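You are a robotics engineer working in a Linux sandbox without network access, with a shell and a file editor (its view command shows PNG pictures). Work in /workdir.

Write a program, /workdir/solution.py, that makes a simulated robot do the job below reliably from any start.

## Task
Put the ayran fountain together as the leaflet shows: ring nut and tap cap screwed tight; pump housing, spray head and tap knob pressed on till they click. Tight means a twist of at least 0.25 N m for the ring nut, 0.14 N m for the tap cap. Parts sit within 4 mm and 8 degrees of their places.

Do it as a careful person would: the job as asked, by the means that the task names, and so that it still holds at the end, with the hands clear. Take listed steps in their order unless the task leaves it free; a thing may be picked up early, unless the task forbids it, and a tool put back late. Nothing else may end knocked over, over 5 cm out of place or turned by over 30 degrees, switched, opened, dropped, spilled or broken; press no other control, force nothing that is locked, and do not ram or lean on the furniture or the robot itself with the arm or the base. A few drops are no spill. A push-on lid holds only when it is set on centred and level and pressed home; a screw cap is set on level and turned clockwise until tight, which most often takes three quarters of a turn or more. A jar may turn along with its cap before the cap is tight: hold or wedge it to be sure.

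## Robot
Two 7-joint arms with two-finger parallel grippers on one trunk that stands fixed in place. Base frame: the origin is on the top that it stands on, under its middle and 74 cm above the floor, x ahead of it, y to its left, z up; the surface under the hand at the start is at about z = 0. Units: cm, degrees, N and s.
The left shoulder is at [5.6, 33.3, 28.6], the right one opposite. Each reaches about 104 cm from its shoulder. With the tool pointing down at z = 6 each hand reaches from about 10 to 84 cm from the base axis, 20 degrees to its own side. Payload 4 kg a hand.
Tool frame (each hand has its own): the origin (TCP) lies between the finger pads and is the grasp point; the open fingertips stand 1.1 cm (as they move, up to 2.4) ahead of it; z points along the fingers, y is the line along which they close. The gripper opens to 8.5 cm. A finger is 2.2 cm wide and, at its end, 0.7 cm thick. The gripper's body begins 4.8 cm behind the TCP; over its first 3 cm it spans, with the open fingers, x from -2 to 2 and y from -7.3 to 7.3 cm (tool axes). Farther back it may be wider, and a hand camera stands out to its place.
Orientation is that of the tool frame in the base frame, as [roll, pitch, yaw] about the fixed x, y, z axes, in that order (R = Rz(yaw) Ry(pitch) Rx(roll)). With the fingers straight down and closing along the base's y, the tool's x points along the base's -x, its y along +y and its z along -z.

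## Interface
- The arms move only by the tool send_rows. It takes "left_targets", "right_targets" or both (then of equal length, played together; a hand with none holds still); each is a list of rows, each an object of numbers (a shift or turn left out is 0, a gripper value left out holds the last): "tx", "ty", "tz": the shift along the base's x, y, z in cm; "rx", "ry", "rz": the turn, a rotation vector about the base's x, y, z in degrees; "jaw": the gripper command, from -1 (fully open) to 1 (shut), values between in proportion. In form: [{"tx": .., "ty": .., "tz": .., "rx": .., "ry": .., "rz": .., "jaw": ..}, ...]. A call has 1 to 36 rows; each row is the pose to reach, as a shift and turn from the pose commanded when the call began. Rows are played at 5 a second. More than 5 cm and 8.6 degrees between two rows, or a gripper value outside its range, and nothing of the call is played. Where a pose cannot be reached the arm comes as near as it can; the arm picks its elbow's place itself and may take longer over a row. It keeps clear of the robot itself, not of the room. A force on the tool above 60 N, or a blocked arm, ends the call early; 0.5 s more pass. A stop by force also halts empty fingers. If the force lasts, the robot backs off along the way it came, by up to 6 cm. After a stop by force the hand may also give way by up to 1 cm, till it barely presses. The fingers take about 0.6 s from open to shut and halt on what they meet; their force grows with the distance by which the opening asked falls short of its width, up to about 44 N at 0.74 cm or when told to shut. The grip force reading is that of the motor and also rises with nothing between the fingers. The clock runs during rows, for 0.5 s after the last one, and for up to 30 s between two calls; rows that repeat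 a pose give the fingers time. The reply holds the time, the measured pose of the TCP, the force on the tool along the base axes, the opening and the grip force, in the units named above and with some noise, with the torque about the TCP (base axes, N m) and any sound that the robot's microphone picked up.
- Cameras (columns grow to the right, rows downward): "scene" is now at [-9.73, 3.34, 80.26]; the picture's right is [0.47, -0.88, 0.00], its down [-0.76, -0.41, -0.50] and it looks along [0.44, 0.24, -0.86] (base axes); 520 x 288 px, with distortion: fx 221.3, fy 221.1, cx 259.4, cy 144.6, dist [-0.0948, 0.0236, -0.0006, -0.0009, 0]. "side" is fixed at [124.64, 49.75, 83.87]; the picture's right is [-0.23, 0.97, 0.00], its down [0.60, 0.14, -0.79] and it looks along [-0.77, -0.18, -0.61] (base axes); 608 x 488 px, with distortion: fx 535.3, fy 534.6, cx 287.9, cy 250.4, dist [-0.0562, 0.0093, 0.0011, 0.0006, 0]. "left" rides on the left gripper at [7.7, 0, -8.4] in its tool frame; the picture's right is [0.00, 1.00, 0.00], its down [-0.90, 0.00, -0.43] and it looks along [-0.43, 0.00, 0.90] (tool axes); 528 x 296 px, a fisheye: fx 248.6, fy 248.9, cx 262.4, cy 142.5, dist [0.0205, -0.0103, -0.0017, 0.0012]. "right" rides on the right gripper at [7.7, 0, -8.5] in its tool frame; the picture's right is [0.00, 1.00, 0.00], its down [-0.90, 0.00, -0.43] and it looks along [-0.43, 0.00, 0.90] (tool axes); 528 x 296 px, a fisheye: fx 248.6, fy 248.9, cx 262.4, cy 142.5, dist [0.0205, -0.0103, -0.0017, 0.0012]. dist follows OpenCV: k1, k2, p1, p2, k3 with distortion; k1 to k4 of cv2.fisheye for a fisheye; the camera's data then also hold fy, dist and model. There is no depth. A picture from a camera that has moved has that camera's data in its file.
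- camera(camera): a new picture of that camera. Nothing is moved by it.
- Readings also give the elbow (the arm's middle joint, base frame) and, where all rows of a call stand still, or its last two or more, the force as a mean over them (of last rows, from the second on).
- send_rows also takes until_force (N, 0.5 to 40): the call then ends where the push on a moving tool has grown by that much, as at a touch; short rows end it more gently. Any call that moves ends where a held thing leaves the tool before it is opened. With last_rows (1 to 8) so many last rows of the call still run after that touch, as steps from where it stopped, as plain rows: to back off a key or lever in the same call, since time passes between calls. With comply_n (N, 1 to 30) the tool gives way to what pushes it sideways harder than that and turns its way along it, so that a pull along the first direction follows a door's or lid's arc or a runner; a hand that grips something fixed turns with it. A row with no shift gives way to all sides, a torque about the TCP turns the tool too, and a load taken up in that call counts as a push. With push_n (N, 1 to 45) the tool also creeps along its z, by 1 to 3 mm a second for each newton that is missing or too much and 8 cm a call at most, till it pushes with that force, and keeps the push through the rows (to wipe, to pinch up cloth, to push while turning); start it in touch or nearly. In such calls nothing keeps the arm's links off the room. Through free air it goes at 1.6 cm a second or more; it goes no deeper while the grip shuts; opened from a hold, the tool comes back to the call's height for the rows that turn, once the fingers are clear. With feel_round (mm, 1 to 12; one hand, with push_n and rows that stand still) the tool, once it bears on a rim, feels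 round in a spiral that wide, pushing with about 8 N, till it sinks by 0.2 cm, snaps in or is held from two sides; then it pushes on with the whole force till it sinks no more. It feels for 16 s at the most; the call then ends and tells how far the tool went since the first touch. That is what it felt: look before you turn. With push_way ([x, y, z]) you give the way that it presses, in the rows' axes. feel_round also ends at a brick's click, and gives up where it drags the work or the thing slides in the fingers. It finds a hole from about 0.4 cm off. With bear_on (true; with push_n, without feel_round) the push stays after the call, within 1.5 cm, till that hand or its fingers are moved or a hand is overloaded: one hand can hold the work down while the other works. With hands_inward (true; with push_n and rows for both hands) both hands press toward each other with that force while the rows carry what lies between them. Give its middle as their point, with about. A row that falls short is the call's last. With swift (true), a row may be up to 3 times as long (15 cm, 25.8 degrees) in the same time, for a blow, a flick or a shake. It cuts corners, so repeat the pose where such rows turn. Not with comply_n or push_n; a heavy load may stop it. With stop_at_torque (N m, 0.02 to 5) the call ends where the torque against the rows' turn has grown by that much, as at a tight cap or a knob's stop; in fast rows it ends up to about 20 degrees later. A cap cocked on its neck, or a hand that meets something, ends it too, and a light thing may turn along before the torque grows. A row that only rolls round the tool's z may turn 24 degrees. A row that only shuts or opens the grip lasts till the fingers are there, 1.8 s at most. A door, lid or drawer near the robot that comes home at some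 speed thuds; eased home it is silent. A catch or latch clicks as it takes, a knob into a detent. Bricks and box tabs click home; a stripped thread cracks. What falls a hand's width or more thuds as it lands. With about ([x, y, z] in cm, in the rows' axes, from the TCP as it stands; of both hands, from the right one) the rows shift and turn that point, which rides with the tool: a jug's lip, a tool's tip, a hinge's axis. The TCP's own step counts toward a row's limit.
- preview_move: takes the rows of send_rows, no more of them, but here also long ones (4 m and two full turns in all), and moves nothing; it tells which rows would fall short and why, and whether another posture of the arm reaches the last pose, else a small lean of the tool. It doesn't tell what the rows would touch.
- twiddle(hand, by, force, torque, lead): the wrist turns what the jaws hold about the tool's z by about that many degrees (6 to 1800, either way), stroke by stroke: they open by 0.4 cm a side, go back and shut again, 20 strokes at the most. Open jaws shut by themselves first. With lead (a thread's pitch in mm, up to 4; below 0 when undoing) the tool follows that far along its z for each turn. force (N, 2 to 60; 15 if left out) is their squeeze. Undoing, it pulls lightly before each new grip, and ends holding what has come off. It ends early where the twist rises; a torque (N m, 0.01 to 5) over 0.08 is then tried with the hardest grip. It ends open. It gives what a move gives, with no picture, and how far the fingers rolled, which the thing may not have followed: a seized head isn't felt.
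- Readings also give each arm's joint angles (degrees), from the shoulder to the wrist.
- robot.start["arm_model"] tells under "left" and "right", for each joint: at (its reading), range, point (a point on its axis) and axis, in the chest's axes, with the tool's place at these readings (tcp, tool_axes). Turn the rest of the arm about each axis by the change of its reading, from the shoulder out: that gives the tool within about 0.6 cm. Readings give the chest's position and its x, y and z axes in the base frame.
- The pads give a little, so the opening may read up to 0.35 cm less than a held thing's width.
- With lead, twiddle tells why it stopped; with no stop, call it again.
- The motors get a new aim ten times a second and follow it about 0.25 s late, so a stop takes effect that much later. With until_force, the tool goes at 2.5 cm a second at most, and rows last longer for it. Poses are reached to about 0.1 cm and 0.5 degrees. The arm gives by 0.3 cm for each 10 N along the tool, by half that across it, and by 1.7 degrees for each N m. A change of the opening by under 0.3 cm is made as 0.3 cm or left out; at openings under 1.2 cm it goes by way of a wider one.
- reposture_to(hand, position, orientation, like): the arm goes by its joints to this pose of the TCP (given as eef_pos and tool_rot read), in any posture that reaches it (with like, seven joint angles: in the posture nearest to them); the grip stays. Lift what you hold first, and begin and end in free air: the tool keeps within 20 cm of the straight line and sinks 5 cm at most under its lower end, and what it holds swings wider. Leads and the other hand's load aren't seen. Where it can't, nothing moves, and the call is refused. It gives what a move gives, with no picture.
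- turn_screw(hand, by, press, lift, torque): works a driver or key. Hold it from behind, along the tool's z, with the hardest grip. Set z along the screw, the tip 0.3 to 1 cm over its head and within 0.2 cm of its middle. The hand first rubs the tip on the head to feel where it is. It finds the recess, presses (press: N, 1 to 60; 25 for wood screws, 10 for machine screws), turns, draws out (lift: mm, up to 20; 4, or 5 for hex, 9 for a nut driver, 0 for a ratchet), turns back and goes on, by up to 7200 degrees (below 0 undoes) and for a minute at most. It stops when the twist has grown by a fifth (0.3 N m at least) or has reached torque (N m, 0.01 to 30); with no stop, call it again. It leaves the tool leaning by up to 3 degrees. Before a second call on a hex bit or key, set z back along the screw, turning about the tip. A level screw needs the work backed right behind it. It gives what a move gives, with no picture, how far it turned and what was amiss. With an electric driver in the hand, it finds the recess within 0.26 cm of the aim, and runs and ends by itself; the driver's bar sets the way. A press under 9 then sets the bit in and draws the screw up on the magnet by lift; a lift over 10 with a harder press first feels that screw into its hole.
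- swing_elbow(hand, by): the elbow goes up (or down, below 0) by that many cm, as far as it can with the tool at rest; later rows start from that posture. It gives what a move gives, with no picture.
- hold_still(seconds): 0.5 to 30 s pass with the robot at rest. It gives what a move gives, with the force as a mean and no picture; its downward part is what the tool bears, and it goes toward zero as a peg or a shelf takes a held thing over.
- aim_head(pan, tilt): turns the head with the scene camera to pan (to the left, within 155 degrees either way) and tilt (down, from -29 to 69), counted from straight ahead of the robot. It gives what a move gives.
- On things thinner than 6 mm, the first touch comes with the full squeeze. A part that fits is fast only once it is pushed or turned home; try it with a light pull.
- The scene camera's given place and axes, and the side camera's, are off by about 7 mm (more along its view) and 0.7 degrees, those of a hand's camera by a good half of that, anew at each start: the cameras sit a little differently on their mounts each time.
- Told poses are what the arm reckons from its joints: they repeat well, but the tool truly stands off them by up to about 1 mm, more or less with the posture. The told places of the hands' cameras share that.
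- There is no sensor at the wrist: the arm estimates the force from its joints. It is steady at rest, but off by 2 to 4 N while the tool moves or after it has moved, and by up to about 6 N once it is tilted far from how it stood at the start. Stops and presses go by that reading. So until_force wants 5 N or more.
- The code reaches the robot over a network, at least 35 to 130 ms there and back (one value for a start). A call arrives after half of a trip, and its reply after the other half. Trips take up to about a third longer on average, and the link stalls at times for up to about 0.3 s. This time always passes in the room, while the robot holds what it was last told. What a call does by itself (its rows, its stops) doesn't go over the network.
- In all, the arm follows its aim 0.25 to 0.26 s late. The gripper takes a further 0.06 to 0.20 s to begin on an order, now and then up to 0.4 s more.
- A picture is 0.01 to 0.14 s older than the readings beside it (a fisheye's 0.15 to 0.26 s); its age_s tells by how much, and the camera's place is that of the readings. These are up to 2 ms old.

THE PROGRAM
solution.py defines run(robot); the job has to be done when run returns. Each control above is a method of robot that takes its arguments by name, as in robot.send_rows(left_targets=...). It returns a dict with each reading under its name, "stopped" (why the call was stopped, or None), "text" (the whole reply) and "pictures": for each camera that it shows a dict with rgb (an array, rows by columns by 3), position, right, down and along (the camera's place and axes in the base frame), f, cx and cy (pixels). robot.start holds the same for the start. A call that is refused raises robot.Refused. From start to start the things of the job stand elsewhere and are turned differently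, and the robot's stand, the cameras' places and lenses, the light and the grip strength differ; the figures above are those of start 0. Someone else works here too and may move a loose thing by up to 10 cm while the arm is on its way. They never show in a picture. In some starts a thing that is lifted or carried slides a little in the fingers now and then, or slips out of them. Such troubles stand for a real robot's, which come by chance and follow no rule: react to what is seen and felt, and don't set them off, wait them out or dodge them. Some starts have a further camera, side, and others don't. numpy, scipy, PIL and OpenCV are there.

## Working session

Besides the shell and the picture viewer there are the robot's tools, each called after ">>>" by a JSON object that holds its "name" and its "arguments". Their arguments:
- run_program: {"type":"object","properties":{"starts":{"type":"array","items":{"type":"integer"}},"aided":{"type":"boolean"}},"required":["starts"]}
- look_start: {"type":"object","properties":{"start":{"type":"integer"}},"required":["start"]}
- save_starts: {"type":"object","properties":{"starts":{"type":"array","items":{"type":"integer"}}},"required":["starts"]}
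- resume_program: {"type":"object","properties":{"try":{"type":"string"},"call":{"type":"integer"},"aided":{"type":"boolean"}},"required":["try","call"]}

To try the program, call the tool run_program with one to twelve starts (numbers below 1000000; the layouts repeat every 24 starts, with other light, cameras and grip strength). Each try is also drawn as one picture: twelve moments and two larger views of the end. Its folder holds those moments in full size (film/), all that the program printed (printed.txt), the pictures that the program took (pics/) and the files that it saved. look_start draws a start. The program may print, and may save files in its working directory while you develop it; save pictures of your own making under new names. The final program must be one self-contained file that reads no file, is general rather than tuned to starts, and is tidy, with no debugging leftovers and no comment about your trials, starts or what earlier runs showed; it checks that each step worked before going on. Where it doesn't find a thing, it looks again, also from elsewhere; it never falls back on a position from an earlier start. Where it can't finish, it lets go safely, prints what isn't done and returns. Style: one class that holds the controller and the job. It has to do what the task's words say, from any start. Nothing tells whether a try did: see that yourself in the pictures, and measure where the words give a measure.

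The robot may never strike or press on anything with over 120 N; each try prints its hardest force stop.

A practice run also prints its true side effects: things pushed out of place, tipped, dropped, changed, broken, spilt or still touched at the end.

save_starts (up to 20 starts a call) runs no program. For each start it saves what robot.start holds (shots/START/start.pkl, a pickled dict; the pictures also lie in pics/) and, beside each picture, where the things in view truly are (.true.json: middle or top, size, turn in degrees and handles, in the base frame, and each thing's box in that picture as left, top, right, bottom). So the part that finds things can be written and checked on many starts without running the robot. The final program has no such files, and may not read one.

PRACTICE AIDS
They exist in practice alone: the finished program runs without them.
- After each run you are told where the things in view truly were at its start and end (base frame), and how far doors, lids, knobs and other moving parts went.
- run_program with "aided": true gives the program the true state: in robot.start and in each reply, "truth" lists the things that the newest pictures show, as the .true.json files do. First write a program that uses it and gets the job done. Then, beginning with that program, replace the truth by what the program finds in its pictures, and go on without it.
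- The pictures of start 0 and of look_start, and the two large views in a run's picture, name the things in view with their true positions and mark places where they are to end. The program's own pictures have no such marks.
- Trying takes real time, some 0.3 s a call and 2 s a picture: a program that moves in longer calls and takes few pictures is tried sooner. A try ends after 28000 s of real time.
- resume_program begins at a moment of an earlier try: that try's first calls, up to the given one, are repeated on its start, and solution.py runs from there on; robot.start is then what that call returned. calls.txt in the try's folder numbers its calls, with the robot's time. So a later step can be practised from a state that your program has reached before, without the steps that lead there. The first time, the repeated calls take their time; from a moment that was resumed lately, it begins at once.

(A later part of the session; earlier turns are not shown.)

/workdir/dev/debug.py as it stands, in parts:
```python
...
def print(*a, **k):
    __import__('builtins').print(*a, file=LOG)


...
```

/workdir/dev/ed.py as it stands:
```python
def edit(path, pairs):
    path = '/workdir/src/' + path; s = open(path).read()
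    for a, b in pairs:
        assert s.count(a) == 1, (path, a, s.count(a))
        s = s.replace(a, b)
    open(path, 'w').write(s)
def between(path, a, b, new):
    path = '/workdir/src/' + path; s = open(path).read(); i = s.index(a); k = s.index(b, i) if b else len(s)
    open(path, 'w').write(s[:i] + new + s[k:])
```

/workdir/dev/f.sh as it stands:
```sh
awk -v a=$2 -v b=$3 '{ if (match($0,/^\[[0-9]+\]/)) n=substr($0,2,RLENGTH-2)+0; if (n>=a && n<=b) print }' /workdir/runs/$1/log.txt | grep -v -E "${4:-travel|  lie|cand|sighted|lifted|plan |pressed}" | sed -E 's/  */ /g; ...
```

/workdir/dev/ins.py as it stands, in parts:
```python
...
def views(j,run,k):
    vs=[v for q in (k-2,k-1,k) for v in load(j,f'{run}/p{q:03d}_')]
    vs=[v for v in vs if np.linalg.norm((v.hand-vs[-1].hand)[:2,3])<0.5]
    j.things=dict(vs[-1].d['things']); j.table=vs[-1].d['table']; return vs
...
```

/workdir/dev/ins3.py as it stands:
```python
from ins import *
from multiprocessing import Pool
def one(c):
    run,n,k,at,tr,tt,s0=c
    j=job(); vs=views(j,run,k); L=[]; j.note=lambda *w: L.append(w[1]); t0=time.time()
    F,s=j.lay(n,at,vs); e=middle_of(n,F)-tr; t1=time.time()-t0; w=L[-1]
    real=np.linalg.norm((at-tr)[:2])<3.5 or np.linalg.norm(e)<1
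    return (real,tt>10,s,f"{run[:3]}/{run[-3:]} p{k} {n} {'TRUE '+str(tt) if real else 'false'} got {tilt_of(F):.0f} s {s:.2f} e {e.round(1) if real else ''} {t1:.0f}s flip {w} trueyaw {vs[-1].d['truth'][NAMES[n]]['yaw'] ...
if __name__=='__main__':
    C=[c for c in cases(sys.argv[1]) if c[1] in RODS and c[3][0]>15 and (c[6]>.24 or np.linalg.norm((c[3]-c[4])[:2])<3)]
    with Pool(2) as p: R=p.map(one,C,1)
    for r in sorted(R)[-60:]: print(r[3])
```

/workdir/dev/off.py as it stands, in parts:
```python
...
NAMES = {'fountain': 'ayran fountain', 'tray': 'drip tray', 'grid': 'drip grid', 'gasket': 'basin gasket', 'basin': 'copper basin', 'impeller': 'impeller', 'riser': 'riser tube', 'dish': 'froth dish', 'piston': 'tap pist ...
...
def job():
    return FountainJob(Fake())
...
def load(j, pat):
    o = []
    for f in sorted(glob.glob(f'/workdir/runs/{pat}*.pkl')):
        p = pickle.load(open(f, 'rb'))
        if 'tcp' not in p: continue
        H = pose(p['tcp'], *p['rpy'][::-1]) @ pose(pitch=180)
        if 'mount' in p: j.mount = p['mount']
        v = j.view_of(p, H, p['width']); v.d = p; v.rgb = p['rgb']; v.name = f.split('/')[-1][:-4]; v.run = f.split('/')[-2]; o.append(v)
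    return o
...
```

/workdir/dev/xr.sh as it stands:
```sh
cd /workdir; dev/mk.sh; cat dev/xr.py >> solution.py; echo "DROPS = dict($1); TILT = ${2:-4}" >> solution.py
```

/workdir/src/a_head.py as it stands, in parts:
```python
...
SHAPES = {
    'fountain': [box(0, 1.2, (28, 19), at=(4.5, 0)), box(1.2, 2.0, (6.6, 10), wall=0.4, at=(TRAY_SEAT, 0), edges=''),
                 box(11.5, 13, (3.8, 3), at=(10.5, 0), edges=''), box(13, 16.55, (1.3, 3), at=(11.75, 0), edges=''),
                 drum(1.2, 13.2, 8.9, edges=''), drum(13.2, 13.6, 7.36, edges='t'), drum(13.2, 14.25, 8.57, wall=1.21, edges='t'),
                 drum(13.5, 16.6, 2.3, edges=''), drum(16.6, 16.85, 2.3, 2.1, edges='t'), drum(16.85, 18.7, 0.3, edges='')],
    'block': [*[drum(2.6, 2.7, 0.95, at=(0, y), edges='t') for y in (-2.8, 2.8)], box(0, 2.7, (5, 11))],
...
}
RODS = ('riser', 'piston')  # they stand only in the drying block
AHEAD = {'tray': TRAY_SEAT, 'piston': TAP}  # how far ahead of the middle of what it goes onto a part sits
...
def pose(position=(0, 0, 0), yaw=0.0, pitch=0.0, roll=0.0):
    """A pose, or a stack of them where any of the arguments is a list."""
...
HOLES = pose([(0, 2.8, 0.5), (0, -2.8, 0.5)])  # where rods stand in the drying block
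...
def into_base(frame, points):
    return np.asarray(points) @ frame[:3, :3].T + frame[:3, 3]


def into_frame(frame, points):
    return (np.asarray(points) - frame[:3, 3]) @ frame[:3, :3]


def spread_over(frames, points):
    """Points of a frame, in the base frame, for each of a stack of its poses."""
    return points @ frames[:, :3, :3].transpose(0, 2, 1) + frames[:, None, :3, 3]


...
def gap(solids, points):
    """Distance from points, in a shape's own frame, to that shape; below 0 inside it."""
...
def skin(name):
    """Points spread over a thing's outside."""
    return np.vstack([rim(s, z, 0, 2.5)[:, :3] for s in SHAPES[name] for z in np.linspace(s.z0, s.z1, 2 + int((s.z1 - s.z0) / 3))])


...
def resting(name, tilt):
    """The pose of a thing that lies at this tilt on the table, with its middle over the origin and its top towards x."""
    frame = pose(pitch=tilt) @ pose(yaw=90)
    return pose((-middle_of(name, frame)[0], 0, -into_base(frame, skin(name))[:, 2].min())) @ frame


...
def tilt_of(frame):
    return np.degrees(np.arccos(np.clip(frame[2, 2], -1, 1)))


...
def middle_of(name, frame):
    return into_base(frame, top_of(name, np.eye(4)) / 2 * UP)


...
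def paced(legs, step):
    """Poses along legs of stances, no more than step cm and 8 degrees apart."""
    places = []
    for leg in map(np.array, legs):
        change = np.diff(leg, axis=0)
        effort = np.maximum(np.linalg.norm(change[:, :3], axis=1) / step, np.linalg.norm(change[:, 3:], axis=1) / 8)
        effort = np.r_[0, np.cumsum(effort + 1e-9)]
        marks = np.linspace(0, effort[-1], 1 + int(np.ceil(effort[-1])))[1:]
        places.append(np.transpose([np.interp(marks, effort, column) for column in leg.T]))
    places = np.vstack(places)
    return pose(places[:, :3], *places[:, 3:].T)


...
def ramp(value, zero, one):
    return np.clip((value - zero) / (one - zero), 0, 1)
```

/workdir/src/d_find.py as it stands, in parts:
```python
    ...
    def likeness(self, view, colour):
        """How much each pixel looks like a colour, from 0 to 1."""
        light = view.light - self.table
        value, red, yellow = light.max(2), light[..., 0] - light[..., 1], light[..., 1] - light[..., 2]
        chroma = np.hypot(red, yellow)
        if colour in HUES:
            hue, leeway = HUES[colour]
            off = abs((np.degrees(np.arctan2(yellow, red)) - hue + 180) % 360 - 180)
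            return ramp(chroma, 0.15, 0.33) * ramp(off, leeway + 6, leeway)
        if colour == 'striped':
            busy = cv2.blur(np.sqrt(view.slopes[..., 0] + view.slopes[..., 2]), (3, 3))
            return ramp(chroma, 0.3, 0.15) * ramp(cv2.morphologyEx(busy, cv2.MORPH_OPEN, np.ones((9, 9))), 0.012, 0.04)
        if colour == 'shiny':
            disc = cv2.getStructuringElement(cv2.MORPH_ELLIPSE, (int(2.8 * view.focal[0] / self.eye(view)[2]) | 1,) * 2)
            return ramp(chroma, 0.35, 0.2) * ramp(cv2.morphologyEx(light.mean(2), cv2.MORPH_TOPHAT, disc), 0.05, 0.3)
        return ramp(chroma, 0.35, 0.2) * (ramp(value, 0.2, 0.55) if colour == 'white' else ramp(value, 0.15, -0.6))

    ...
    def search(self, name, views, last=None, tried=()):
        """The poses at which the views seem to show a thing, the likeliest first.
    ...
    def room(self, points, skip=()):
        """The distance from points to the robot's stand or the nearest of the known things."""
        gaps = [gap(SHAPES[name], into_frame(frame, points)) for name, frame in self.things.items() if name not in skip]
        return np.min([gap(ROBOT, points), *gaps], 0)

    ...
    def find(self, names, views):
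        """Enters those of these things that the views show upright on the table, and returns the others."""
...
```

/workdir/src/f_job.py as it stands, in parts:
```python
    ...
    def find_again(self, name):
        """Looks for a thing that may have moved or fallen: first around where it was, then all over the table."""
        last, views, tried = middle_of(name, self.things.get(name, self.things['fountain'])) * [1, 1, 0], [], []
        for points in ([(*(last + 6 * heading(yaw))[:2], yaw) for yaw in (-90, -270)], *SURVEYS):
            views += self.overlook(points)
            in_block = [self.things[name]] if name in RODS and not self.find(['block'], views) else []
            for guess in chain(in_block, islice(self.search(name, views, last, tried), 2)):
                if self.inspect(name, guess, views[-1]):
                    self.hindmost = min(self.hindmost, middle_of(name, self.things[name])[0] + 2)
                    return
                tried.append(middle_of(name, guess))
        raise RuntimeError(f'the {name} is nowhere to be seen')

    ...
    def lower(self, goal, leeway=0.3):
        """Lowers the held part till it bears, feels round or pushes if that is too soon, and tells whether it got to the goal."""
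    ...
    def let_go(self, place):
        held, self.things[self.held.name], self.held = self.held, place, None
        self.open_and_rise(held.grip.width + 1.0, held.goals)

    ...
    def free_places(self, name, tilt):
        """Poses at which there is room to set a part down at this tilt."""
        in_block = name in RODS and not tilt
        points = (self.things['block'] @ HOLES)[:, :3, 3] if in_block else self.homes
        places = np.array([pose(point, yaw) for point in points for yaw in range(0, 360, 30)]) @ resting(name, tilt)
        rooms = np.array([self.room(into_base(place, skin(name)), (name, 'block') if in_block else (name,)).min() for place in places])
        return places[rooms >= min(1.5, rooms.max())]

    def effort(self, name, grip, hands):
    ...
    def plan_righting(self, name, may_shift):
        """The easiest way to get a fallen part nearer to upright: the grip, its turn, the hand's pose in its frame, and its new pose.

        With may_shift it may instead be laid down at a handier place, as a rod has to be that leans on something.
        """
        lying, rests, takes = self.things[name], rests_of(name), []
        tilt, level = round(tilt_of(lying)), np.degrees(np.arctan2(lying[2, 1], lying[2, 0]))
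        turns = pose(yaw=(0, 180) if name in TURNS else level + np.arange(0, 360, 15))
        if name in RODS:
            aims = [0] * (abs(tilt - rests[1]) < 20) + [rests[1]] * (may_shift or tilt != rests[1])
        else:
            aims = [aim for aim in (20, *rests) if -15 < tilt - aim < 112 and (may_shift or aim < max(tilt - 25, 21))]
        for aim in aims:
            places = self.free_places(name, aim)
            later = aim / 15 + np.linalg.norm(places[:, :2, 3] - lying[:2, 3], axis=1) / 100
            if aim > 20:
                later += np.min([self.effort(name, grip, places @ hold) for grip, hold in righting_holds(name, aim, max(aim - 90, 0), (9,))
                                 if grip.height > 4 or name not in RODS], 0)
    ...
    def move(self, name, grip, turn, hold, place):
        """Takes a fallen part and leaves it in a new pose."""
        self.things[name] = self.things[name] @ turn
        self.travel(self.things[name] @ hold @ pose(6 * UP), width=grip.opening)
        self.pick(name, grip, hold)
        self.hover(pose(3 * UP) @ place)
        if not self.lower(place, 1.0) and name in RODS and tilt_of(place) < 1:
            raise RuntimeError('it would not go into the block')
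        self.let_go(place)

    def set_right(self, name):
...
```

View /workdir/tmp/m.png

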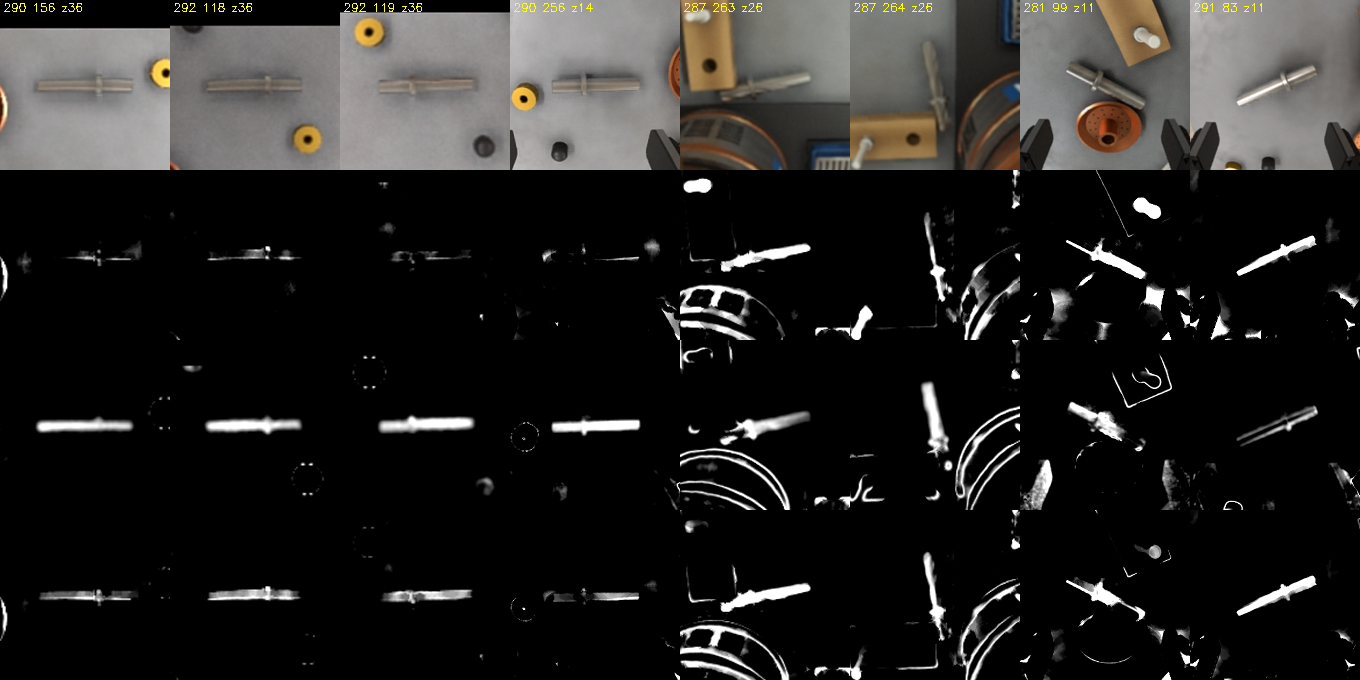

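```bash
cd /workdir/dev; python - <<'E'
from ed import *
edit('d_find.py',[("""            return ramp(chroma, 0.35, 0.2) * ramp(cv2.morphologyEx(light.mean(2), cv2.MORPH_TOPHAT, disc), 0.05, 0.3)
""","""            bright, warm = (cv2.morphologyEx(image, cv2.MORPH_TOPHAT, disc) for image in (light.mean(2), cv2.blur(red + yellow, (3, 3))))
            return ramp(chroma, 0.35, 0.2) * np.maximum(ramp(bright, 0.05, 0.3), ramp(warm, 0.04, 0.16))
""")])
edit('a_head.py',[("""        change = np.diff(leg, axis=0)
        effort = np.maximum(np.linalg.norm(change[:, :3], axis=1) / step, np.linalg.norm(change[:, 3:], axis=1) / 8)
""","""        change = abs(np.diff(leg, axis=0))
        effort = np.maximum(np.linalg.norm(change[:, :3], axis=1) / step, np.hypot(change[:, 3] + change[:, 5], change[:, 4]) / 8)
""")])
E
cat > sr.py <<'E'
from off import *
from multiprocessing import Pool
def groups():
    G=[]
    for run in sorted(glob.glob('/workdir/runs/'+sys.argv[1])):
        prev=None; seen=set()
        for f in sorted(glob.glob(run+'/p*_riser.pkl')+glob.glob(run+'/p*_piston.pkl')):
            p=pickle.load(open(f,'rb')); n=f.split('_')[-1][:-4]; t=p['truth'].get(NAMES[n]); k=int(f.split('/')[-1][1:4])
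            hi=abs(p['tcp'][2]-36)<.3
            if hi and prev and prev[0]==k-1 and abs(abs(p['tcp'][1]-prev[1][1])-12)<.5 and t and t['tilt']>10 and t['centre'][2]>0:
                key=tuple(np.round(t['centre']))
                if key not in seen: G.append((run.split('/')[-1],n,k,np.array(t['centre']),t['tilt'],(np.array(p['tcp'])+prev[1])/2*[1,1,0]))
                seen.add(key)
            prev=(k,p['tcp']) if hi else None
    return G
def one(g):
    run,n,k,c,tt,last=g; j=job(); vs=[v for q in (k-1,k) for v in load(j,f'{run}/p{q:03d}_')]; d=vs[-1].d
    j.things=dict(d['things']); j.table=d['table']; j.placed=d['placed']; j.hindmost=np.array(d['homes'])[:,0].min(); L=[]; j.note=lambda *w: L.append(w) if 'cand' in w[0] else 0
    rank='MISS'
    for i,F in enumerate(islice(j.search(n,vs,last),4)):
        if np.linalg.norm((middle_of(n,F)-c)[:2])<2: rank=f'{i} tilt {tilt_of(F):.0f}'; break
    near=[(float(w[3]),float(w[4])) for w in L if np.linalg.norm(w[2]-c[:2])<5]
    return f"{run[:3]}/{run[-3:]} p{k} {n} {tt} at {c[:2].round()} d{np.linalg.norm((c-last)[:2]):.0f} -> {rank} {near[:1]} others {[(float(w[3]),float(w[4])) for w in L if np.linalg.norm(w[2]-c[:2])>=5][:2] if rank[0]!='0' else ''}"
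if __name__=='__main__':
    with Pool(2) as p:
        for r in p.map(one,groups(),1): print(re.sub(r'(\.\d\d)\d+',r'\1',r) if (re:=__import__('re')) else r)
E
OMP_NUM_THREADS=1 python sr.py '03[3-8]*'; OMP_NUM_THREADS=1 python ins3.py '03[3-8]*' > ../tmp/ins3.txt;  sed 's/np.float[0-9]*//g; s/ [0-9]s flip.*//; s/  */ /g; s/^03.\///; s/riser/r/; s/got /→/' ../tmp/ins3.txt | tr '\n' '|'
```

```text
033/255 p540 riser 94 at [34. 49.] d11 -> 0 tilt 94 [(0.39, 0.77)] others 
033/255 p553 riser 94 at [38. 61.] d1 -> 0 tilt 94 [(0.56, 0.88)] others 
033/255 p643 piston 90 at [37. 51.] d15 -> MISS [(0.34, 0.44)] others [(0.29, 0.19), (0.24, 0.34)]
033/257 p213 riser 80 at [33. 55.] d12 -> 0 tilt 79 [(0.47, 0.71)] others 
033/257 p316 piston 75 at [36. 46.] d12 -> 0 tilt 66 [(0.37, 0.67)] others 
033/257 p374 piston 90 at [40. 71.] d1 -> 0 tilt 90 [(0.44, 0.88)] others 
033/260 p212 riser 102 at [30. 53.] d4 -> 0 tilt 105 [(0.66, 0.84)] others 
033/260 p313 piston 90 at [26. 47.] d8 -> 0 tilt 90 [(0.4, 0.84)] others 
034/257 p96 riser 94 at [11. 39.] d17 -> 0 tilt 94 [(0.25, 0.75)] others 
034/262 p78 riser 107 at [36. 49.] d7 -> 0 tilt 111 [(0.49, 0.76)] others 
034/262 p86 riser 107 at [36. 48.] d6 -> 0 tilt 105 [(0.47, 0.68)] others 
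034/262 p96 riser 94 at [39. 55.] d0 -> 0 tilt 94 [(0.51, 0.71)] others 
034/262 p116 riser 86 at [22. 40.] d10 -> 0 tilt 94 [(0.35, 0.62)] others 
036/263 p78 riser 109 at [26. 43.] d6 -> 0 tilt 105 [(0.53, 0.71)] others 
036/263 p92 riser 107 at [26. 42.] d3 -> 0 tilt 109 [(0.5, 0.67)] others 
036/281 p85 riser 94 at [27. 57.] d12 -> 0 tilt 94 [(0.4, 0.82)] others 
036/281 p93 riser 94 at [27. 56.] d0 -> 0 tilt 94 [(0.58, 0.6)] others 
036/281 p110 riser 94 at [26. 55.] d1 -> 0 tilt 94 [(0.59, 0.79)] others 
036/281 p128 riser 94 at [26. 54.] d1 -> 0 tilt 94 [(0.53, 0.7)] others 
037/287 p260 riser 94 at [37. 39.] d7 -> 0 tilt 94 [(0.43, 0.63)] others 
037/288 p259 riser 94 at [ 9. 52.] d14 -> MISS [] others [(0.25, 0.02), (0.21, 0.0)]
038/289 p77 riser 111 at [36. 46.] d6 -> 0 tilt 110 [(0.53, 0.75)] others 
038/290 p78 riser 94 at [18. 48.] d9 -> 0 tilt 94 [(0.4, 0.9)] others 
038/290 p92 riser 94 at [39. 56.] d0 -> 0 tilt 94 [(0.46, 0.61)] others 
038/290 p103 riser 94 at [39. 55.] d0 -> 0 tilt 94 [(0.48, 0.86)] others 
038/290 p122 riser 94 at [44. 54.] d5 -> 0 tilt 94 [(0.38, 0.59)] others 
038/290 p130 riser 94 at [40. 54.] d3 -> 0 tilt 94 [(0.43, 0.59)] others 
038/290 p138 riser 94 at [44. 52.] d4 -> 0 tilt 94 [(0.43, 0.83)] others 
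038/290 p157 riser 94 at [42. 65.] d0 -> 0 tilt 94 [(0.34, 0.71)] others 
038/291 p77 riser 94 at [43. 53.] d12 -> 0 tilt 94 [(0.29, 0.69)] others 
038/291 p88 riser 94 at [39. 53.] d0 -> 0 tilt 94 [(0.47, 0.85)] others 
038/291 p118 riser 94 at [40. 51.] d2 -> 0 tilt 94 [(0.52, 0.68)] others 
038/291 p126 riser 94 at [42. 50.] d3 -> 0 tilt 94 [(0.5, 0.77)] others 
038/291 p134 riser 94 at [46. 50.] d4 -> 0 tilt 94 [(0.44, 0.76)] others 
038/291 p153 riser 94 at [50. 46.] d0 -> 0 tilt 94 [(0.41, 0.4)] others 
038/291 p178 riser 94 at [50. 47.] d0 -> 0 tilt 94 [(0.42, 0.46)] others 
038/291 p200 riser 94 at [21. 48.] d8 -> 0 tilt 94 [(0.44, 0.86)] others 
038/291 p377 riser 94 at [47. 64.] d25 -> 1 tilt 94 [(0.25, 0.64)] others [(0.32, 0.55), (0.3, 0.0)]
038/292 p78 riser 106 at [22. 35.] d10 -> 0 tilt 94 [(0.5, 0.78)] others 
038/292 p88 riser 94 at [39. 56.] d6 -> 0 tilt 94 [(0.4, 0.8)] others 
038/292 p119 riser 94 at [41. 74.] d1 -> 0 tilt 94 [(0.44, 0.53)] others 
257 p216 r false →128 s 0.11 e |291 p383 r false →130 s 0.16 e |288 p277 r false →124 s 0.18 e |288 p293 r false →129 s 0.22 e |291 p217 r false →120 s 0.22 e |290 p208 r false →130 s 0.24 e |287 p350 r false →54 s 0.25 e |260 p283 r false →94 s 0.29 e |291 p431 r false →104 s 0.31 e |257 p347 piston false →119 s 0.32 e |260 p351 piston false →113 s 0.36 e |291 p278 r false →126 s 0.37 e |260 p220 r false →94 s 0.48 e |260 p266 r false →94 s 0.48 e |260 p325 piston false →90 s 0.56 e |260 p344 piston false →90 s 0.56 e |262 p108 r TRUE 0 →94 s 0.03 e [ 1.8 2.5 -4.6]|291 p192 r TRUE 0 →130 s 0.13 e [ 0.8 0.8 -1.8]|284 p81 r TRUE 0 →94 s 0.17 e [-2.9 1. -6.8]|262 p163 r TRUE 86 →94 s 0.20 e [-0.1 -0.1 -0.2]|262 p231 r TRUE 86 →94 s 0.24 e [-1.5 0.6 -0.2]|287 p262 r TRUE 94 →94 s 0.57 e [-0. -0.2 0. ]|263 p80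 r TRUE 109 →110 s 0.61 e [-0.2 0. 0.1]|257 p319 piston TRUE 75 →73 s 0.68 e [-0.2 0.1 0.2]|290 p87 r TRUE 94 →94 s 0.69 e [-0.5 -0.1 0. ]|263 p97 r TRUE 107 →108 s 0.69 e [-0.5 0.1 0.1]|287 p278 r TRUE 94 →94 s 0.73 e [ 0.2 -0.1 0. ]|263 p90 r TRUE 109 →108 s 0.74 e [-0.4 0. -0. ]|262 p84 r TRUE 107 →108 s 0.74 e [0.2 0.1 0.1]|263 p105 r TRUE 107 →107 s 0.74 e [-0.3 0.1 -0. ]|263 p83 r TRUE 109 →109 s 0.75 e [-0.4 -0. 0.1]|292 p81 r TRUE 106 →105 s 0.76 e [-0.4 -0.3 -0.1]|281 p148 r TRUE 94 →94 s 0.80 e [-0.2 -0. 0. ]|262 p101 r TRUE 94 →94 s 0.80 e [-0. 0.1 0. ]|289 p80 r TRUE 111 →112 s 0.80 e [ 0.1 -0. 0.1]|281 p116 r TRUE 94 →94 s 0.81 e [-0.2 -0.1 0. ]|262 p91 r TRUE 107 →109 s 0.81 e [-0. -0. 0.2]|257 p221 r TRUE 80 →79 s 0.82 e [-0.2 -0. 0.2]|255 p546 r TRUE 94 →94 s 0.83 e [-0.1 0.1 0. ]|255 p562 r TRUE 94 →94 s 0.84 e [-0.1 0.1 0. ]|292 p104 r TRUE 94 →94 s 0.84 e [-0.2 0.1 0. ]|260 p316 piston TRUE 90 →90 s 0.85 e [ 0.1 -0.1 0. ]|281 p99 r TRUE 94 →94 s 0.86 e [-0.1 -0.1 0. ]|291 p124 r TRUE 94 →94 s 0.86 e [-0. 0. 0.]|291 p83 r TRUE 94 →94 s 0.87 e [-0.1 -0. 0. ]|291 p94 r TRUE 94 →94 s 0.87 e [-0.1 -0. 0. ]|291 p184 r TRUE 94 →94 s 0.88 e [-0. -0. 0.]|290 p211 r TRUE 94 →94 s 0.89 e [-0.3 0. 0. ]|291 p159 r TRUE 94 →94 s 0.89 e [-0. 0. 0.]|291 p132 r TRUE 94 →94 s 0.90 e [-0.1 0. 0. ]|281 p91 r TRUE 94 →94 s 0.91 e [-0.3 0. 0. ]|292 p114 r TRUE 94 →94 s 0.91 e [-0.2 -0.2 0. ]|292 p94 r TRUE 94 →94 s 0.91 e [-0.3 0.1 0. ]|291 p140 r TRUE 94 →94 s 0.92 e [-0.2 -0.1 0. ]|291 p206 r TRUE 94 →94 s 0.92 e [-0.1 -0.1 0. ]|290 p109 r TRUE 94 →94 s 0.92 e [-0.1 -0.1 0. ]|290 p98 r TRUE 94 →94 s 0.93 e [-0.1 -0.1 0. ]|290 p136 r TRUE 94 →94 s 0.93 e [-0. -0.1 0. ]|290 p128 r TRUE 94 →94 s 0.94 e [-0.1 -0.1 0. ]|290 p144 r TRUE 94 →94 s 0.98 e [-0.1 -0. 0. ]|
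```

```bash
cd /workdir; dev/f.sh 038_start292 310 400 'plan |  lie|cand|whiteness|found|sighted' | cut -c1-165; grep -n "^\(321\|322\|359\|360\|396\|397\)" runs/038_start292/calls.txt | cut -c1-250
```

```text
[310] inspected riser p84 support 0.68 tilt 106 at [21.46 35.04 0. ] true [21.7, 35.2, 2.2] 106
[310] righting riser 106 cost 14.1 least 13.9 (94, 5.8, -30, ([5.8]), array([21., 35., 4., -137., -23., 16.]), array([40., 55., 3., -240., -36., 0.]))
[310] travel left [21.7 38. 9.1 -137.1 -22.7 15.6] cost 70 gap 1.6
[315] gripped riser p85 w 1.6  belief [-4.62 0.04 1.87] true [-1.89 -0.59 -3.81] tilt 106
[317] lifted riser p86 w 1.6  belief [-4.62 0.04 1.87] true [-1.9 -0.6 -3.84] tilt 106
[319] travel left [40.7 53.6 8.2 -239.8 -35.8 0.1] cost 43 gap 2.2
[322] send_rows stopped: (left hand): the held thing left the tool;  | heard None
[322] SAY riser: it slipped out of the fingers
[324] travel left [42.2 44.9 36. -90. 0. 0. ] cost 32 gap 3.4
[327] travel left [42.2 56.9 36. -270. 0. 0. ] cost 23 gap 16.9
[330] travel left [25. 41.8 19. -90. 0. 0. ] cost 28 gap 3.0
[333] travel left [25. 41.8 19. -180. 0. 0. ] cost 28 gap 2.4
[335] travel left [25. 41.8 19. -270. 0. 0. ] cost 16 gap 2.6
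[337] inspected riser p91 support 0.33 tilt 180 at [24.99 41.86 0. ] true [39.2, 55.7, 1.2] 94
[337] travel left [39. 55.8 10.6 -90. 0. 0. ] cost 31 gap 3.9
[342] travel left [39. 55.8 10.6 -180. 0. 0. ] cost 12 gap 7.2
[346] travel left [39. 55.8 10.6 -270. 0. 0. ] cost 12 gap 7.4
[350] inspected riser p94 support 0.77 tilt 94 at [38.96 55.79 0. ] true [39.2, 55.7, 1.2] 94
[350] righting riser 94 cost 3.5 least 0.3 (0, 9.4, -10, ([2.3]), array([37., 60., 3., -244., 37., -0.]), array([25., 44., 11., -90., -57., -0.]))
[350] travel left [35.2 63.6 7.6 -244.2 37. -0. ] cost 31 gap 3.1
[354] gripped riser p95 w 1.56  belief [-7.59 0.07 -7.12] true [-2.18 -0.12 -5.92] tilt 94
[356] lifted riser p96 w 1.56  belief [-7.59 0.07 -7.12] true [-2.16 -0.11 -5.95] tilt 94
[358] travel left [24.9 46.2 15.4 -89.8 -57.2 -0.2] cost 169 gap 0.8
[360] send_rows stopped: (left hand): the held thing left the tool;  | heard None
[360] SAY riser: it slipped out of the fingers
FAILED riser (([19.9, 78.9, -0.7]), 58.0, 94)
[362] ==== riser t=849.4
[362] travel left [33.1 25.1 36. -180. 0. 0. ] cost 43 gap 7.8
[364] travel left [23. 76.3 36. -90. 0. 0. ] cost 39 gap 12.6
[368] travel left [25. 41.8 19. -90. 0. 0. ] cost 28 gap 3.0
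[370] travel left [25. 41.8 19. -180. 0. 0. ] cost 28 gap 2.4
[372] travel left [25. 41.8 19. -270. 0. 0. ] cost 16 gap 2.6
[374] inspected riser p101 support 0.30 tilt 180 at [24.99 41.86 0. ] true [21.0, 78.5, 1.2] 94
[374] travel left [20.8 78.4 16.6 -60. 0. 0. ] cost 30 gap 3.1
[379] travel left [20.8 78.4 10.6 -150. 0. 0. ] cost 25 gap 2.7
[381] travel left [23.8 73.2 10.6 -240. 0. 0. ] cost 26 gap 3.2
[385] inspected riser p104 support 0.89 tilt 94 at [20.78 78.45 0. ] true [21.0, 78.5, 1.2] 94
[385] righting riser 94 cost 6.8 least 6.8 (94, 1.5, 0, ([0.]), array([22., 82., 3., -106., 0., -15.]), array([40., 77., 3., -90., 0., 0.]))
[385] travel left [23.8 81.4 8.8 -106.5 0.1 -15. ] cost 31 gap 4.4
[392] gripped riser p105 w 1.56  belief [-1.54 -0.01 -1.53] true [3.55 0.55 -4.04] tilt 94
[394] lifted riser p106 w 1.56  belief [-1.54 -0.01 -1.53] true [3.56 0.57 -4.07] tilt 94
[396] travel left [40.4 76.9 9.1 -90.3 0.1 0.2] cost 25 gap 5.8
[397] send_rows stopped: (left hand): the held thing left the tool;  | heard None
[397] SAY riser: it slipped out of the fingers
[399] ==== riser t=932.4
[399] travel left [33.1 25.1 36. -180. 0. 0. ] cost 42 gap 5.4
321:321 756.5 s send_rows
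322:322 757.6 s send_rows
359:359 843.6 s send_rows
360:360 845.0 s send_rows
396:396 924.3 s send_rows
397:397 928.0 s send_rows
```

```bash
cd /workdir/dev; python - <<'E'
from ed import *
edit('f_job.py',[("""            in_block = [self.things[name]] if name in RODS and not self.find(['block'], views) else []
            for guess in chain(in_block, islice(self.search(name, views, last, tried), 2)):
""","""            standing = [pose(last)] * (name in RODS)
            if standing and (tried or self.room(last[None], (*self.placed, *RODS, 'fountain'))[0] < 2) and not self.find(['block'], views):
                standing = [self.things[name]]
            for guess in chain(standing, islice(self.search(name, views, last, tried), 2)):
"""),
("""        in_block = name in RODS and not tilt
        points = (self.things['block'] @ HOLES)[:, :3, 3] if in_block else self.homes
        places = np.array([pose(point, yaw) for point in points for yaw in range(0, 360, 30)]) @ resting(name, tilt)
        rooms = np.array([self.room(into_base(place, skin(name)), (name, 'block') if in_block else (name,)).min() for place in places])
        return places[rooms >= min(1.5, rooms.max())]
""","""        places = np.array([pose(point, yaw) for point in self.homes for yaw in range(0, 360, 30)]) @ resting(name, tilt)
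        rooms = self.room(spread_over(places, skin(name)), (name,)).min(1)
        return places[rooms >= min(4 if name in RODS else 1.5, rooms.max())]
"""),
("""        if not self.lower(place, 1.0) and name in RODS and tilt_of(place) < 1:
            raise RuntimeError('it would not go into the block')
        self.let_go(place)
""","""        self.lower(place, 1.0)
        self.let_go(place)
"""),
("aims = [0] * (abs(tilt - rests[1]) < 20) + [rests[1]] * (may_shift or tilt != rests[1])","aims = [0] * (tilt == rests[1]) + [rests[1]] * (may_shift or tilt != rests[1])")])
edit('a_head.py',[("RODS = ('riser', 'piston')  # they stand only in the drying block","RODS = ('riser', 'piston')  # they come standing in the drying block")])
E
grep -n "self.room(last" ../src/f_job.py; cd ..; dev/xr.sh "riser=3, head=1, piston=3" 4
```

```text
41:            if standing and (tried or self.room(last[None], (*self.placed, *RODS, 'fountain'))[0] < 2) and not self.find(['block'], views):
1510 solution.py
```

```bash
cd /workdir/dev; python - <<'E'
from ed import *
edit('f_job.py',[("""            standing = [pose(last)] * (name in RODS)
            if standing and (tried or self.room(last[None], (*self.placed, *RODS, 'fountain'))[0] < 2) and not self.find(['block'], views):
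                standing = [self.things[name]]
""","""            standing = [pose(last)] * (name in RODS)  # a standing rod hardly shows from high up
            at_block = 'block' in self.things and gap(SHAPES['block'], into_frame(self.things['block'], last)) < 2
            if standing and (at_block or tried) and not self.find(['block'], views):
                standing = [self.things[name]]
""")])
E
cd ..; dev/xr.sh "riser=3, head=1, piston=3" 4
```

```text
1511 solution.py
```

>>> {"name": "run_program", "arguments": {"starts": [293,294,295,296], "aided": true}}

```text
start 293: the program ran to its end; ended at 1663 s after 703 calls; force stops 0; side effects: fountain riser on the floor; picture: runs/039_start293/film.png
truly, at the start (base frame, cm): ayran fountain middle [29.5, 25.5, 9.4], turned 87.0 degrees; drip tray middle [51.1, 41.5, 1.1], turned 91.0 degrees; drip grid middle [50.6, 56.6, 1.0], turned 77.0 degrees; basin gasket middle [40.1, 41.2, 0.4], turned 102.0 degrees; copper basin middle [37.1, -4.7, 3.0], turned 107.0 degrees; impeller middle [37.9, 64.0, 0.9], turned 91.0 degrees; riser tube middle [29.6, 44.1, 5.8], turned 79.0 degrees; froth dish middle [28.0, 60.1, 1.7], turned 94.0 degrees; tap piston middle [30.6, 49.6, 4.6], turned 79.0 degrees; ring nut middle [39.2, 53.8, 0.8], turned 106.0 degrees; pump housing middle [38.7, 71.2, 2.6], turned 86.0 degrees; spray head middle [31.0, 75.6, 1.4], turned 71.0 degrees; tap cap middle [48.4, 68.2, 0.8], turned 105.0 degrees; tap knob middle [41.0, 77.7, 1.2], turned 81.0 degrees; drying block middle [30.1, 46.9, 1.4], turned 79.0 degrees
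truly, at the end (base frame, cm): ayran fountain middle [29.5, 25.5, 9.4], turned 87.0 degrees; drip tray middle [39.8, 24.8, 2.3], turned 87.0 degrees; drip grid middle [39.8, 24.8, 3.6], turned 86.0 degrees; basin gasket middle [25.1, 25.7, 13.9], turned 64.0 degrees; copper basin middle [27.7, 25.6, 17.3], turned 86.0 degrees; impeller middle [25.1, 25.7, 17.8], turned -1.0 degrees; riser tube middle [85.3, 65.8, -72.8], turned -73.0 degrees; froth dish middle [28.0, 60.1, 1.7], turned 94.0 degrees; tap piston middle [30.6, 49.6, 4.6], turned 80.0 degrees; ring nut middle [25.0, 25.8, 15.5], turned 55.0 degrees; pump housing middle [25.0, 25.8, 18.9], turned 23.0 degrees; spray head middle [31.0, 75.6, 1.4], turned 71.0 degrees; tap cap middle [48.4, 68.2, 0.8], turned 105.0 degrees; tap knob middle [41.0, 77.7, 1.2], turned 81.0 degrees; leaflet middle [3.3, 63.7, 13.3], turned 106.0 degrees; drying block middle [30.1, 46.9, 1.4], turned 80.0 degrees

start 294: the program ran to its end; ended at 1439 s after 651 calls; force stops 0; side effects: none; picture: runs/039_start294/film.png
truly, at the start (base frame, cm): ayran fountain middle [30.9, 2.8, 9.4], turned 90.0 degrees; drip tray middle [39.5, 20.7, 1.1], turned 88.0 degrees; drip grid middle [40.4, 37.0, 1.0], turned 95.0 degrees; basin gasket middle [29.6, 23.6, 0.4], turned 81.0 degrees; copper basin middle [29.1, -24.4, 3.0], turned 84.0 degrees; impeller middle [22.1, 41.9, 0.9], turned 115.0 degrees; riser tube middle [6.3, 13.6, 5.8], turned 79.0 degrees; froth dish middle [17.6, 30.5, 1.7], turned 83.0 degrees; tap piston middle [7.3, 19.2, 4.6], turned 79.0 degrees; ring nut middle [29.5, 32.9, 0.8], turned 82.0 degrees; pump housing middle [21.6, 49.9, 2.6], turned 93.0 degrees; spray head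 middle [6.1, 41.9, 1.4], turned 116.0 degrees; tap cap middle [41.3, 49.7, 0.8], turned 80.0 degrees; tap knob middle [35.5, 55.3, 1.2], turned 72.0 degrees; drying block middle [6.8, 16.4, 1.4], turned 79.0 degrees
truly, at the end (base frame, cm): ayran fountain middle [30.9, 2.8, 9.4], turned 90.0 degrees; drip tray middle [41.2, 2.7, 2.3], turned 90.0 degrees; drip grid middle [41.1, 2.8, 3.6], turned 90.0 degrees; basin gasket middle [26.4, 2.7, 13.9], turned -38.0 degrees; copper basin middle [29.1, 2.7, 17.3], turned 90.0 degrees; impeller middle [26.4, 2.7, 17.8], turned 12.0 degrees; riser tube middle [26.4, 2.8, 24.6], turned -152.0 degrees; froth dish middle [26.4, 2.8, 25.1], turned -36.0 degrees; tap piston middle [7.3, 19.1, 4.6], turned 79.0 degrees; ring nut middle [26.4, 2.8, 15.5], turned 4.0 degrees; pump housing middle [26.4, 2.8, 18.9], turned -13.0 degrees; spray head middle [-2.8, 38.2, 1.8], turned 119.0 degrees; tap cap middle [41.3, 49.7, 0.8], turned 80.0 degrees; tap knob middle [35.5, 55.3, 1.2], turned 72.0 degrees; leaflet middle [-15.8, 38.1, 13.3], turned 79.0 degrees

start 295: the program ran to its end; ended at 2128 s after 976 calls; force stops 0; side effects: none; picture: runs/039_start295/film.png
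truly, at the start (base frame, cm): ayran fountain middle [27.6, 27.9, 9.4], turned 97.0 degrees; drip tray middle [47.3, 48.6, 1.1], turned 97.0 degrees; drip grid middle [47.4, 59.3, 1.0], turned 85.0 degrees; basin gasket middle [38.8, 45.9, 0.4], turned 81.0 degrees; copper basin middle [36.9, -1.9, 3.0], turned 77.0 degrees; impeller middle [39.0, 63.1, 0.9], turned 75.0 degrees; riser tube middle [29.2, 44.2, 5.8], turned 115.0 degrees; froth dish middle [27.2, 61.7, 1.7], turned 81.0 degrees; tap piston middle [26.9, 49.3, 4.6], turned 115.0 degrees; ring nut middle [38.5, 55.3, 0.8], turned 78.0 degrees; pump housing middle [38.0, 70.0, 2.6], turned 87.0 degrees; spray head middle [30.2, 75.5, 1.4], turned 65.0 degrees; tap cap middle [50.9, 69.2, 0.8], turned 115.0 degrees; tap knob middle [39.7, 81.1, 1.2], turned 100.0 degrees; leaflet middle [8.8, 62.4, 13.3], turned 84.0 degrees; drying block middle [28.0, 46.8, 1.4], turned 115.0 degrees
truly, at the end (base frame, cm): ayran fountain middle [27.6, 27.9, 9.4], turned 97.0 degrees; drip tray middle [37.8, 29.1, 2.3], turned 97.0 degrees; drip grid middle [37.9, 29.0, 3.6], turned 97.0 degrees; basin gasket middle [23.1, 27.3, 13.9], turned 76.0 degrees; copper basin middle [25.9, 27.7, 17.3], turned 97.0 degrees; impeller middle [23.1, 27.3, 17.8], turned -25.0 degrees; riser tube middle [23.1, 27.4, 24.6], turned -174.0 degrees; froth dish middle [23.1, 27.3, 25.1], turned -1.0 degrees; tap piston middle [34.2, 77.6, 0.7], turned -148.0 degrees; ring nut middle [23.1, 27.4, 15.5], turned 14.0 degrees; pump housing middle [23.1, 27.4, 18.9], turned 19.0 degrees; spray head middle [23.1, 27.4, 30.1], turned 52.0 degrees; tap cap middle [50.9, 69.2, 0.8], turned 115.0 degrees; tap knob middle [39.7, 81.1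, 1.2], turned 100.0 degrees; leaflet middle [8.8, 62.4, 13.3], turned 85.0 degrees; drying block middle [28.0, 46.8, 1.4], turned 115.0 degrees

start 296: the program ran to its end; ended at 2071 s after 863 calls; force stops 0; side effects: fountain riser on the floor; picture: runs/039_start296/film.png
truly, at the start (base frame, cm): ayran fountain middle [30.6, 26.7, 9.4], turned 83.0 degrees; drip tray middle [48.9, 45.0, 1.1], turned 62.0 degrees; drip grid middle [48.8, 58.4, 1.0], turned 117.0 degrees; basin gasket middle [37.4, 44.1, 0.4], turned 84.0 degrees; copper basin middle [35.4, -5.2, 3.0], turned 66.0 degrees; impeller middle [36.4, 62.4, 0.9], turned 97.0 degrees; riser tube middle [22.8, 43.2, 5.8], turned 75.0 degrees; froth dish middle [26.0, 58.5, 1.7], turned 86.0 degrees; tap piston middle [24.2, 48.6, 4.6], turned 75.0 degrees; ring nut middle [38.9, 54.3, 0.8], turned 83.0 degrees; pump housing middle [35.5, 69.7, 2.6], turned 93.0 degrees; spray head middle [24.2, 69.9, 1.4], turned 83.0 degrees; tap cap middle [49.4, 68.6, 0.8], turned 84.0 degrees; tap knob middle [37.2, 78.8, 1.2], turned 58.0 degrees; drying block middle [23.5, 45.9, 1.4], turned 75.0 degrees
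truly, at the end (base frame, cm): ayran fountain middle [30.6, 26.7, 9.4], turned 83.0 degrees; drip tray middle [40.8, 25.5, 2.3], turned 83.0 degrees; drip grid middle [40.8, 25.6, 3.6], turned 83.0 degrees; basin gasket middle [26.2, 27.3, 13.9], turned 12.0 degrees; copper basin middle [28.9, 27.0, 17.3], turned 83.0 degrees; impeller middle [26.2, 27.3, 17.8], turned 0.0 degrees; riser tube middle [84.1, 73.8, -72.8], turned 134.0 degrees; froth dish middle [26.0, 58.5, 1.7], turned 86.0 degrees; tap piston middle [24.2, 48.7, 4.6], turned 75.0 degrees; ring nut middle [26.2, 27.3, 15.5], turned -3.0 degrees; pump housing middle [26.2, 27.3, 18.9], turned 26.0 degrees; spray head middle [24.2, 69.9, 1.4], turned 83.0 degrees; tap cap middle [49.4, 68.6, 0.8], turned 84.0 degrees; tap knob middle [37.2, 78.8, 1.2], turned 58.0 degrees; leaflet middle [4.6, 64.6, 13.3], turned 99.0 degrees; drying block middle [23.5, 46.0, 1.4], turned 75.0 degrees
```

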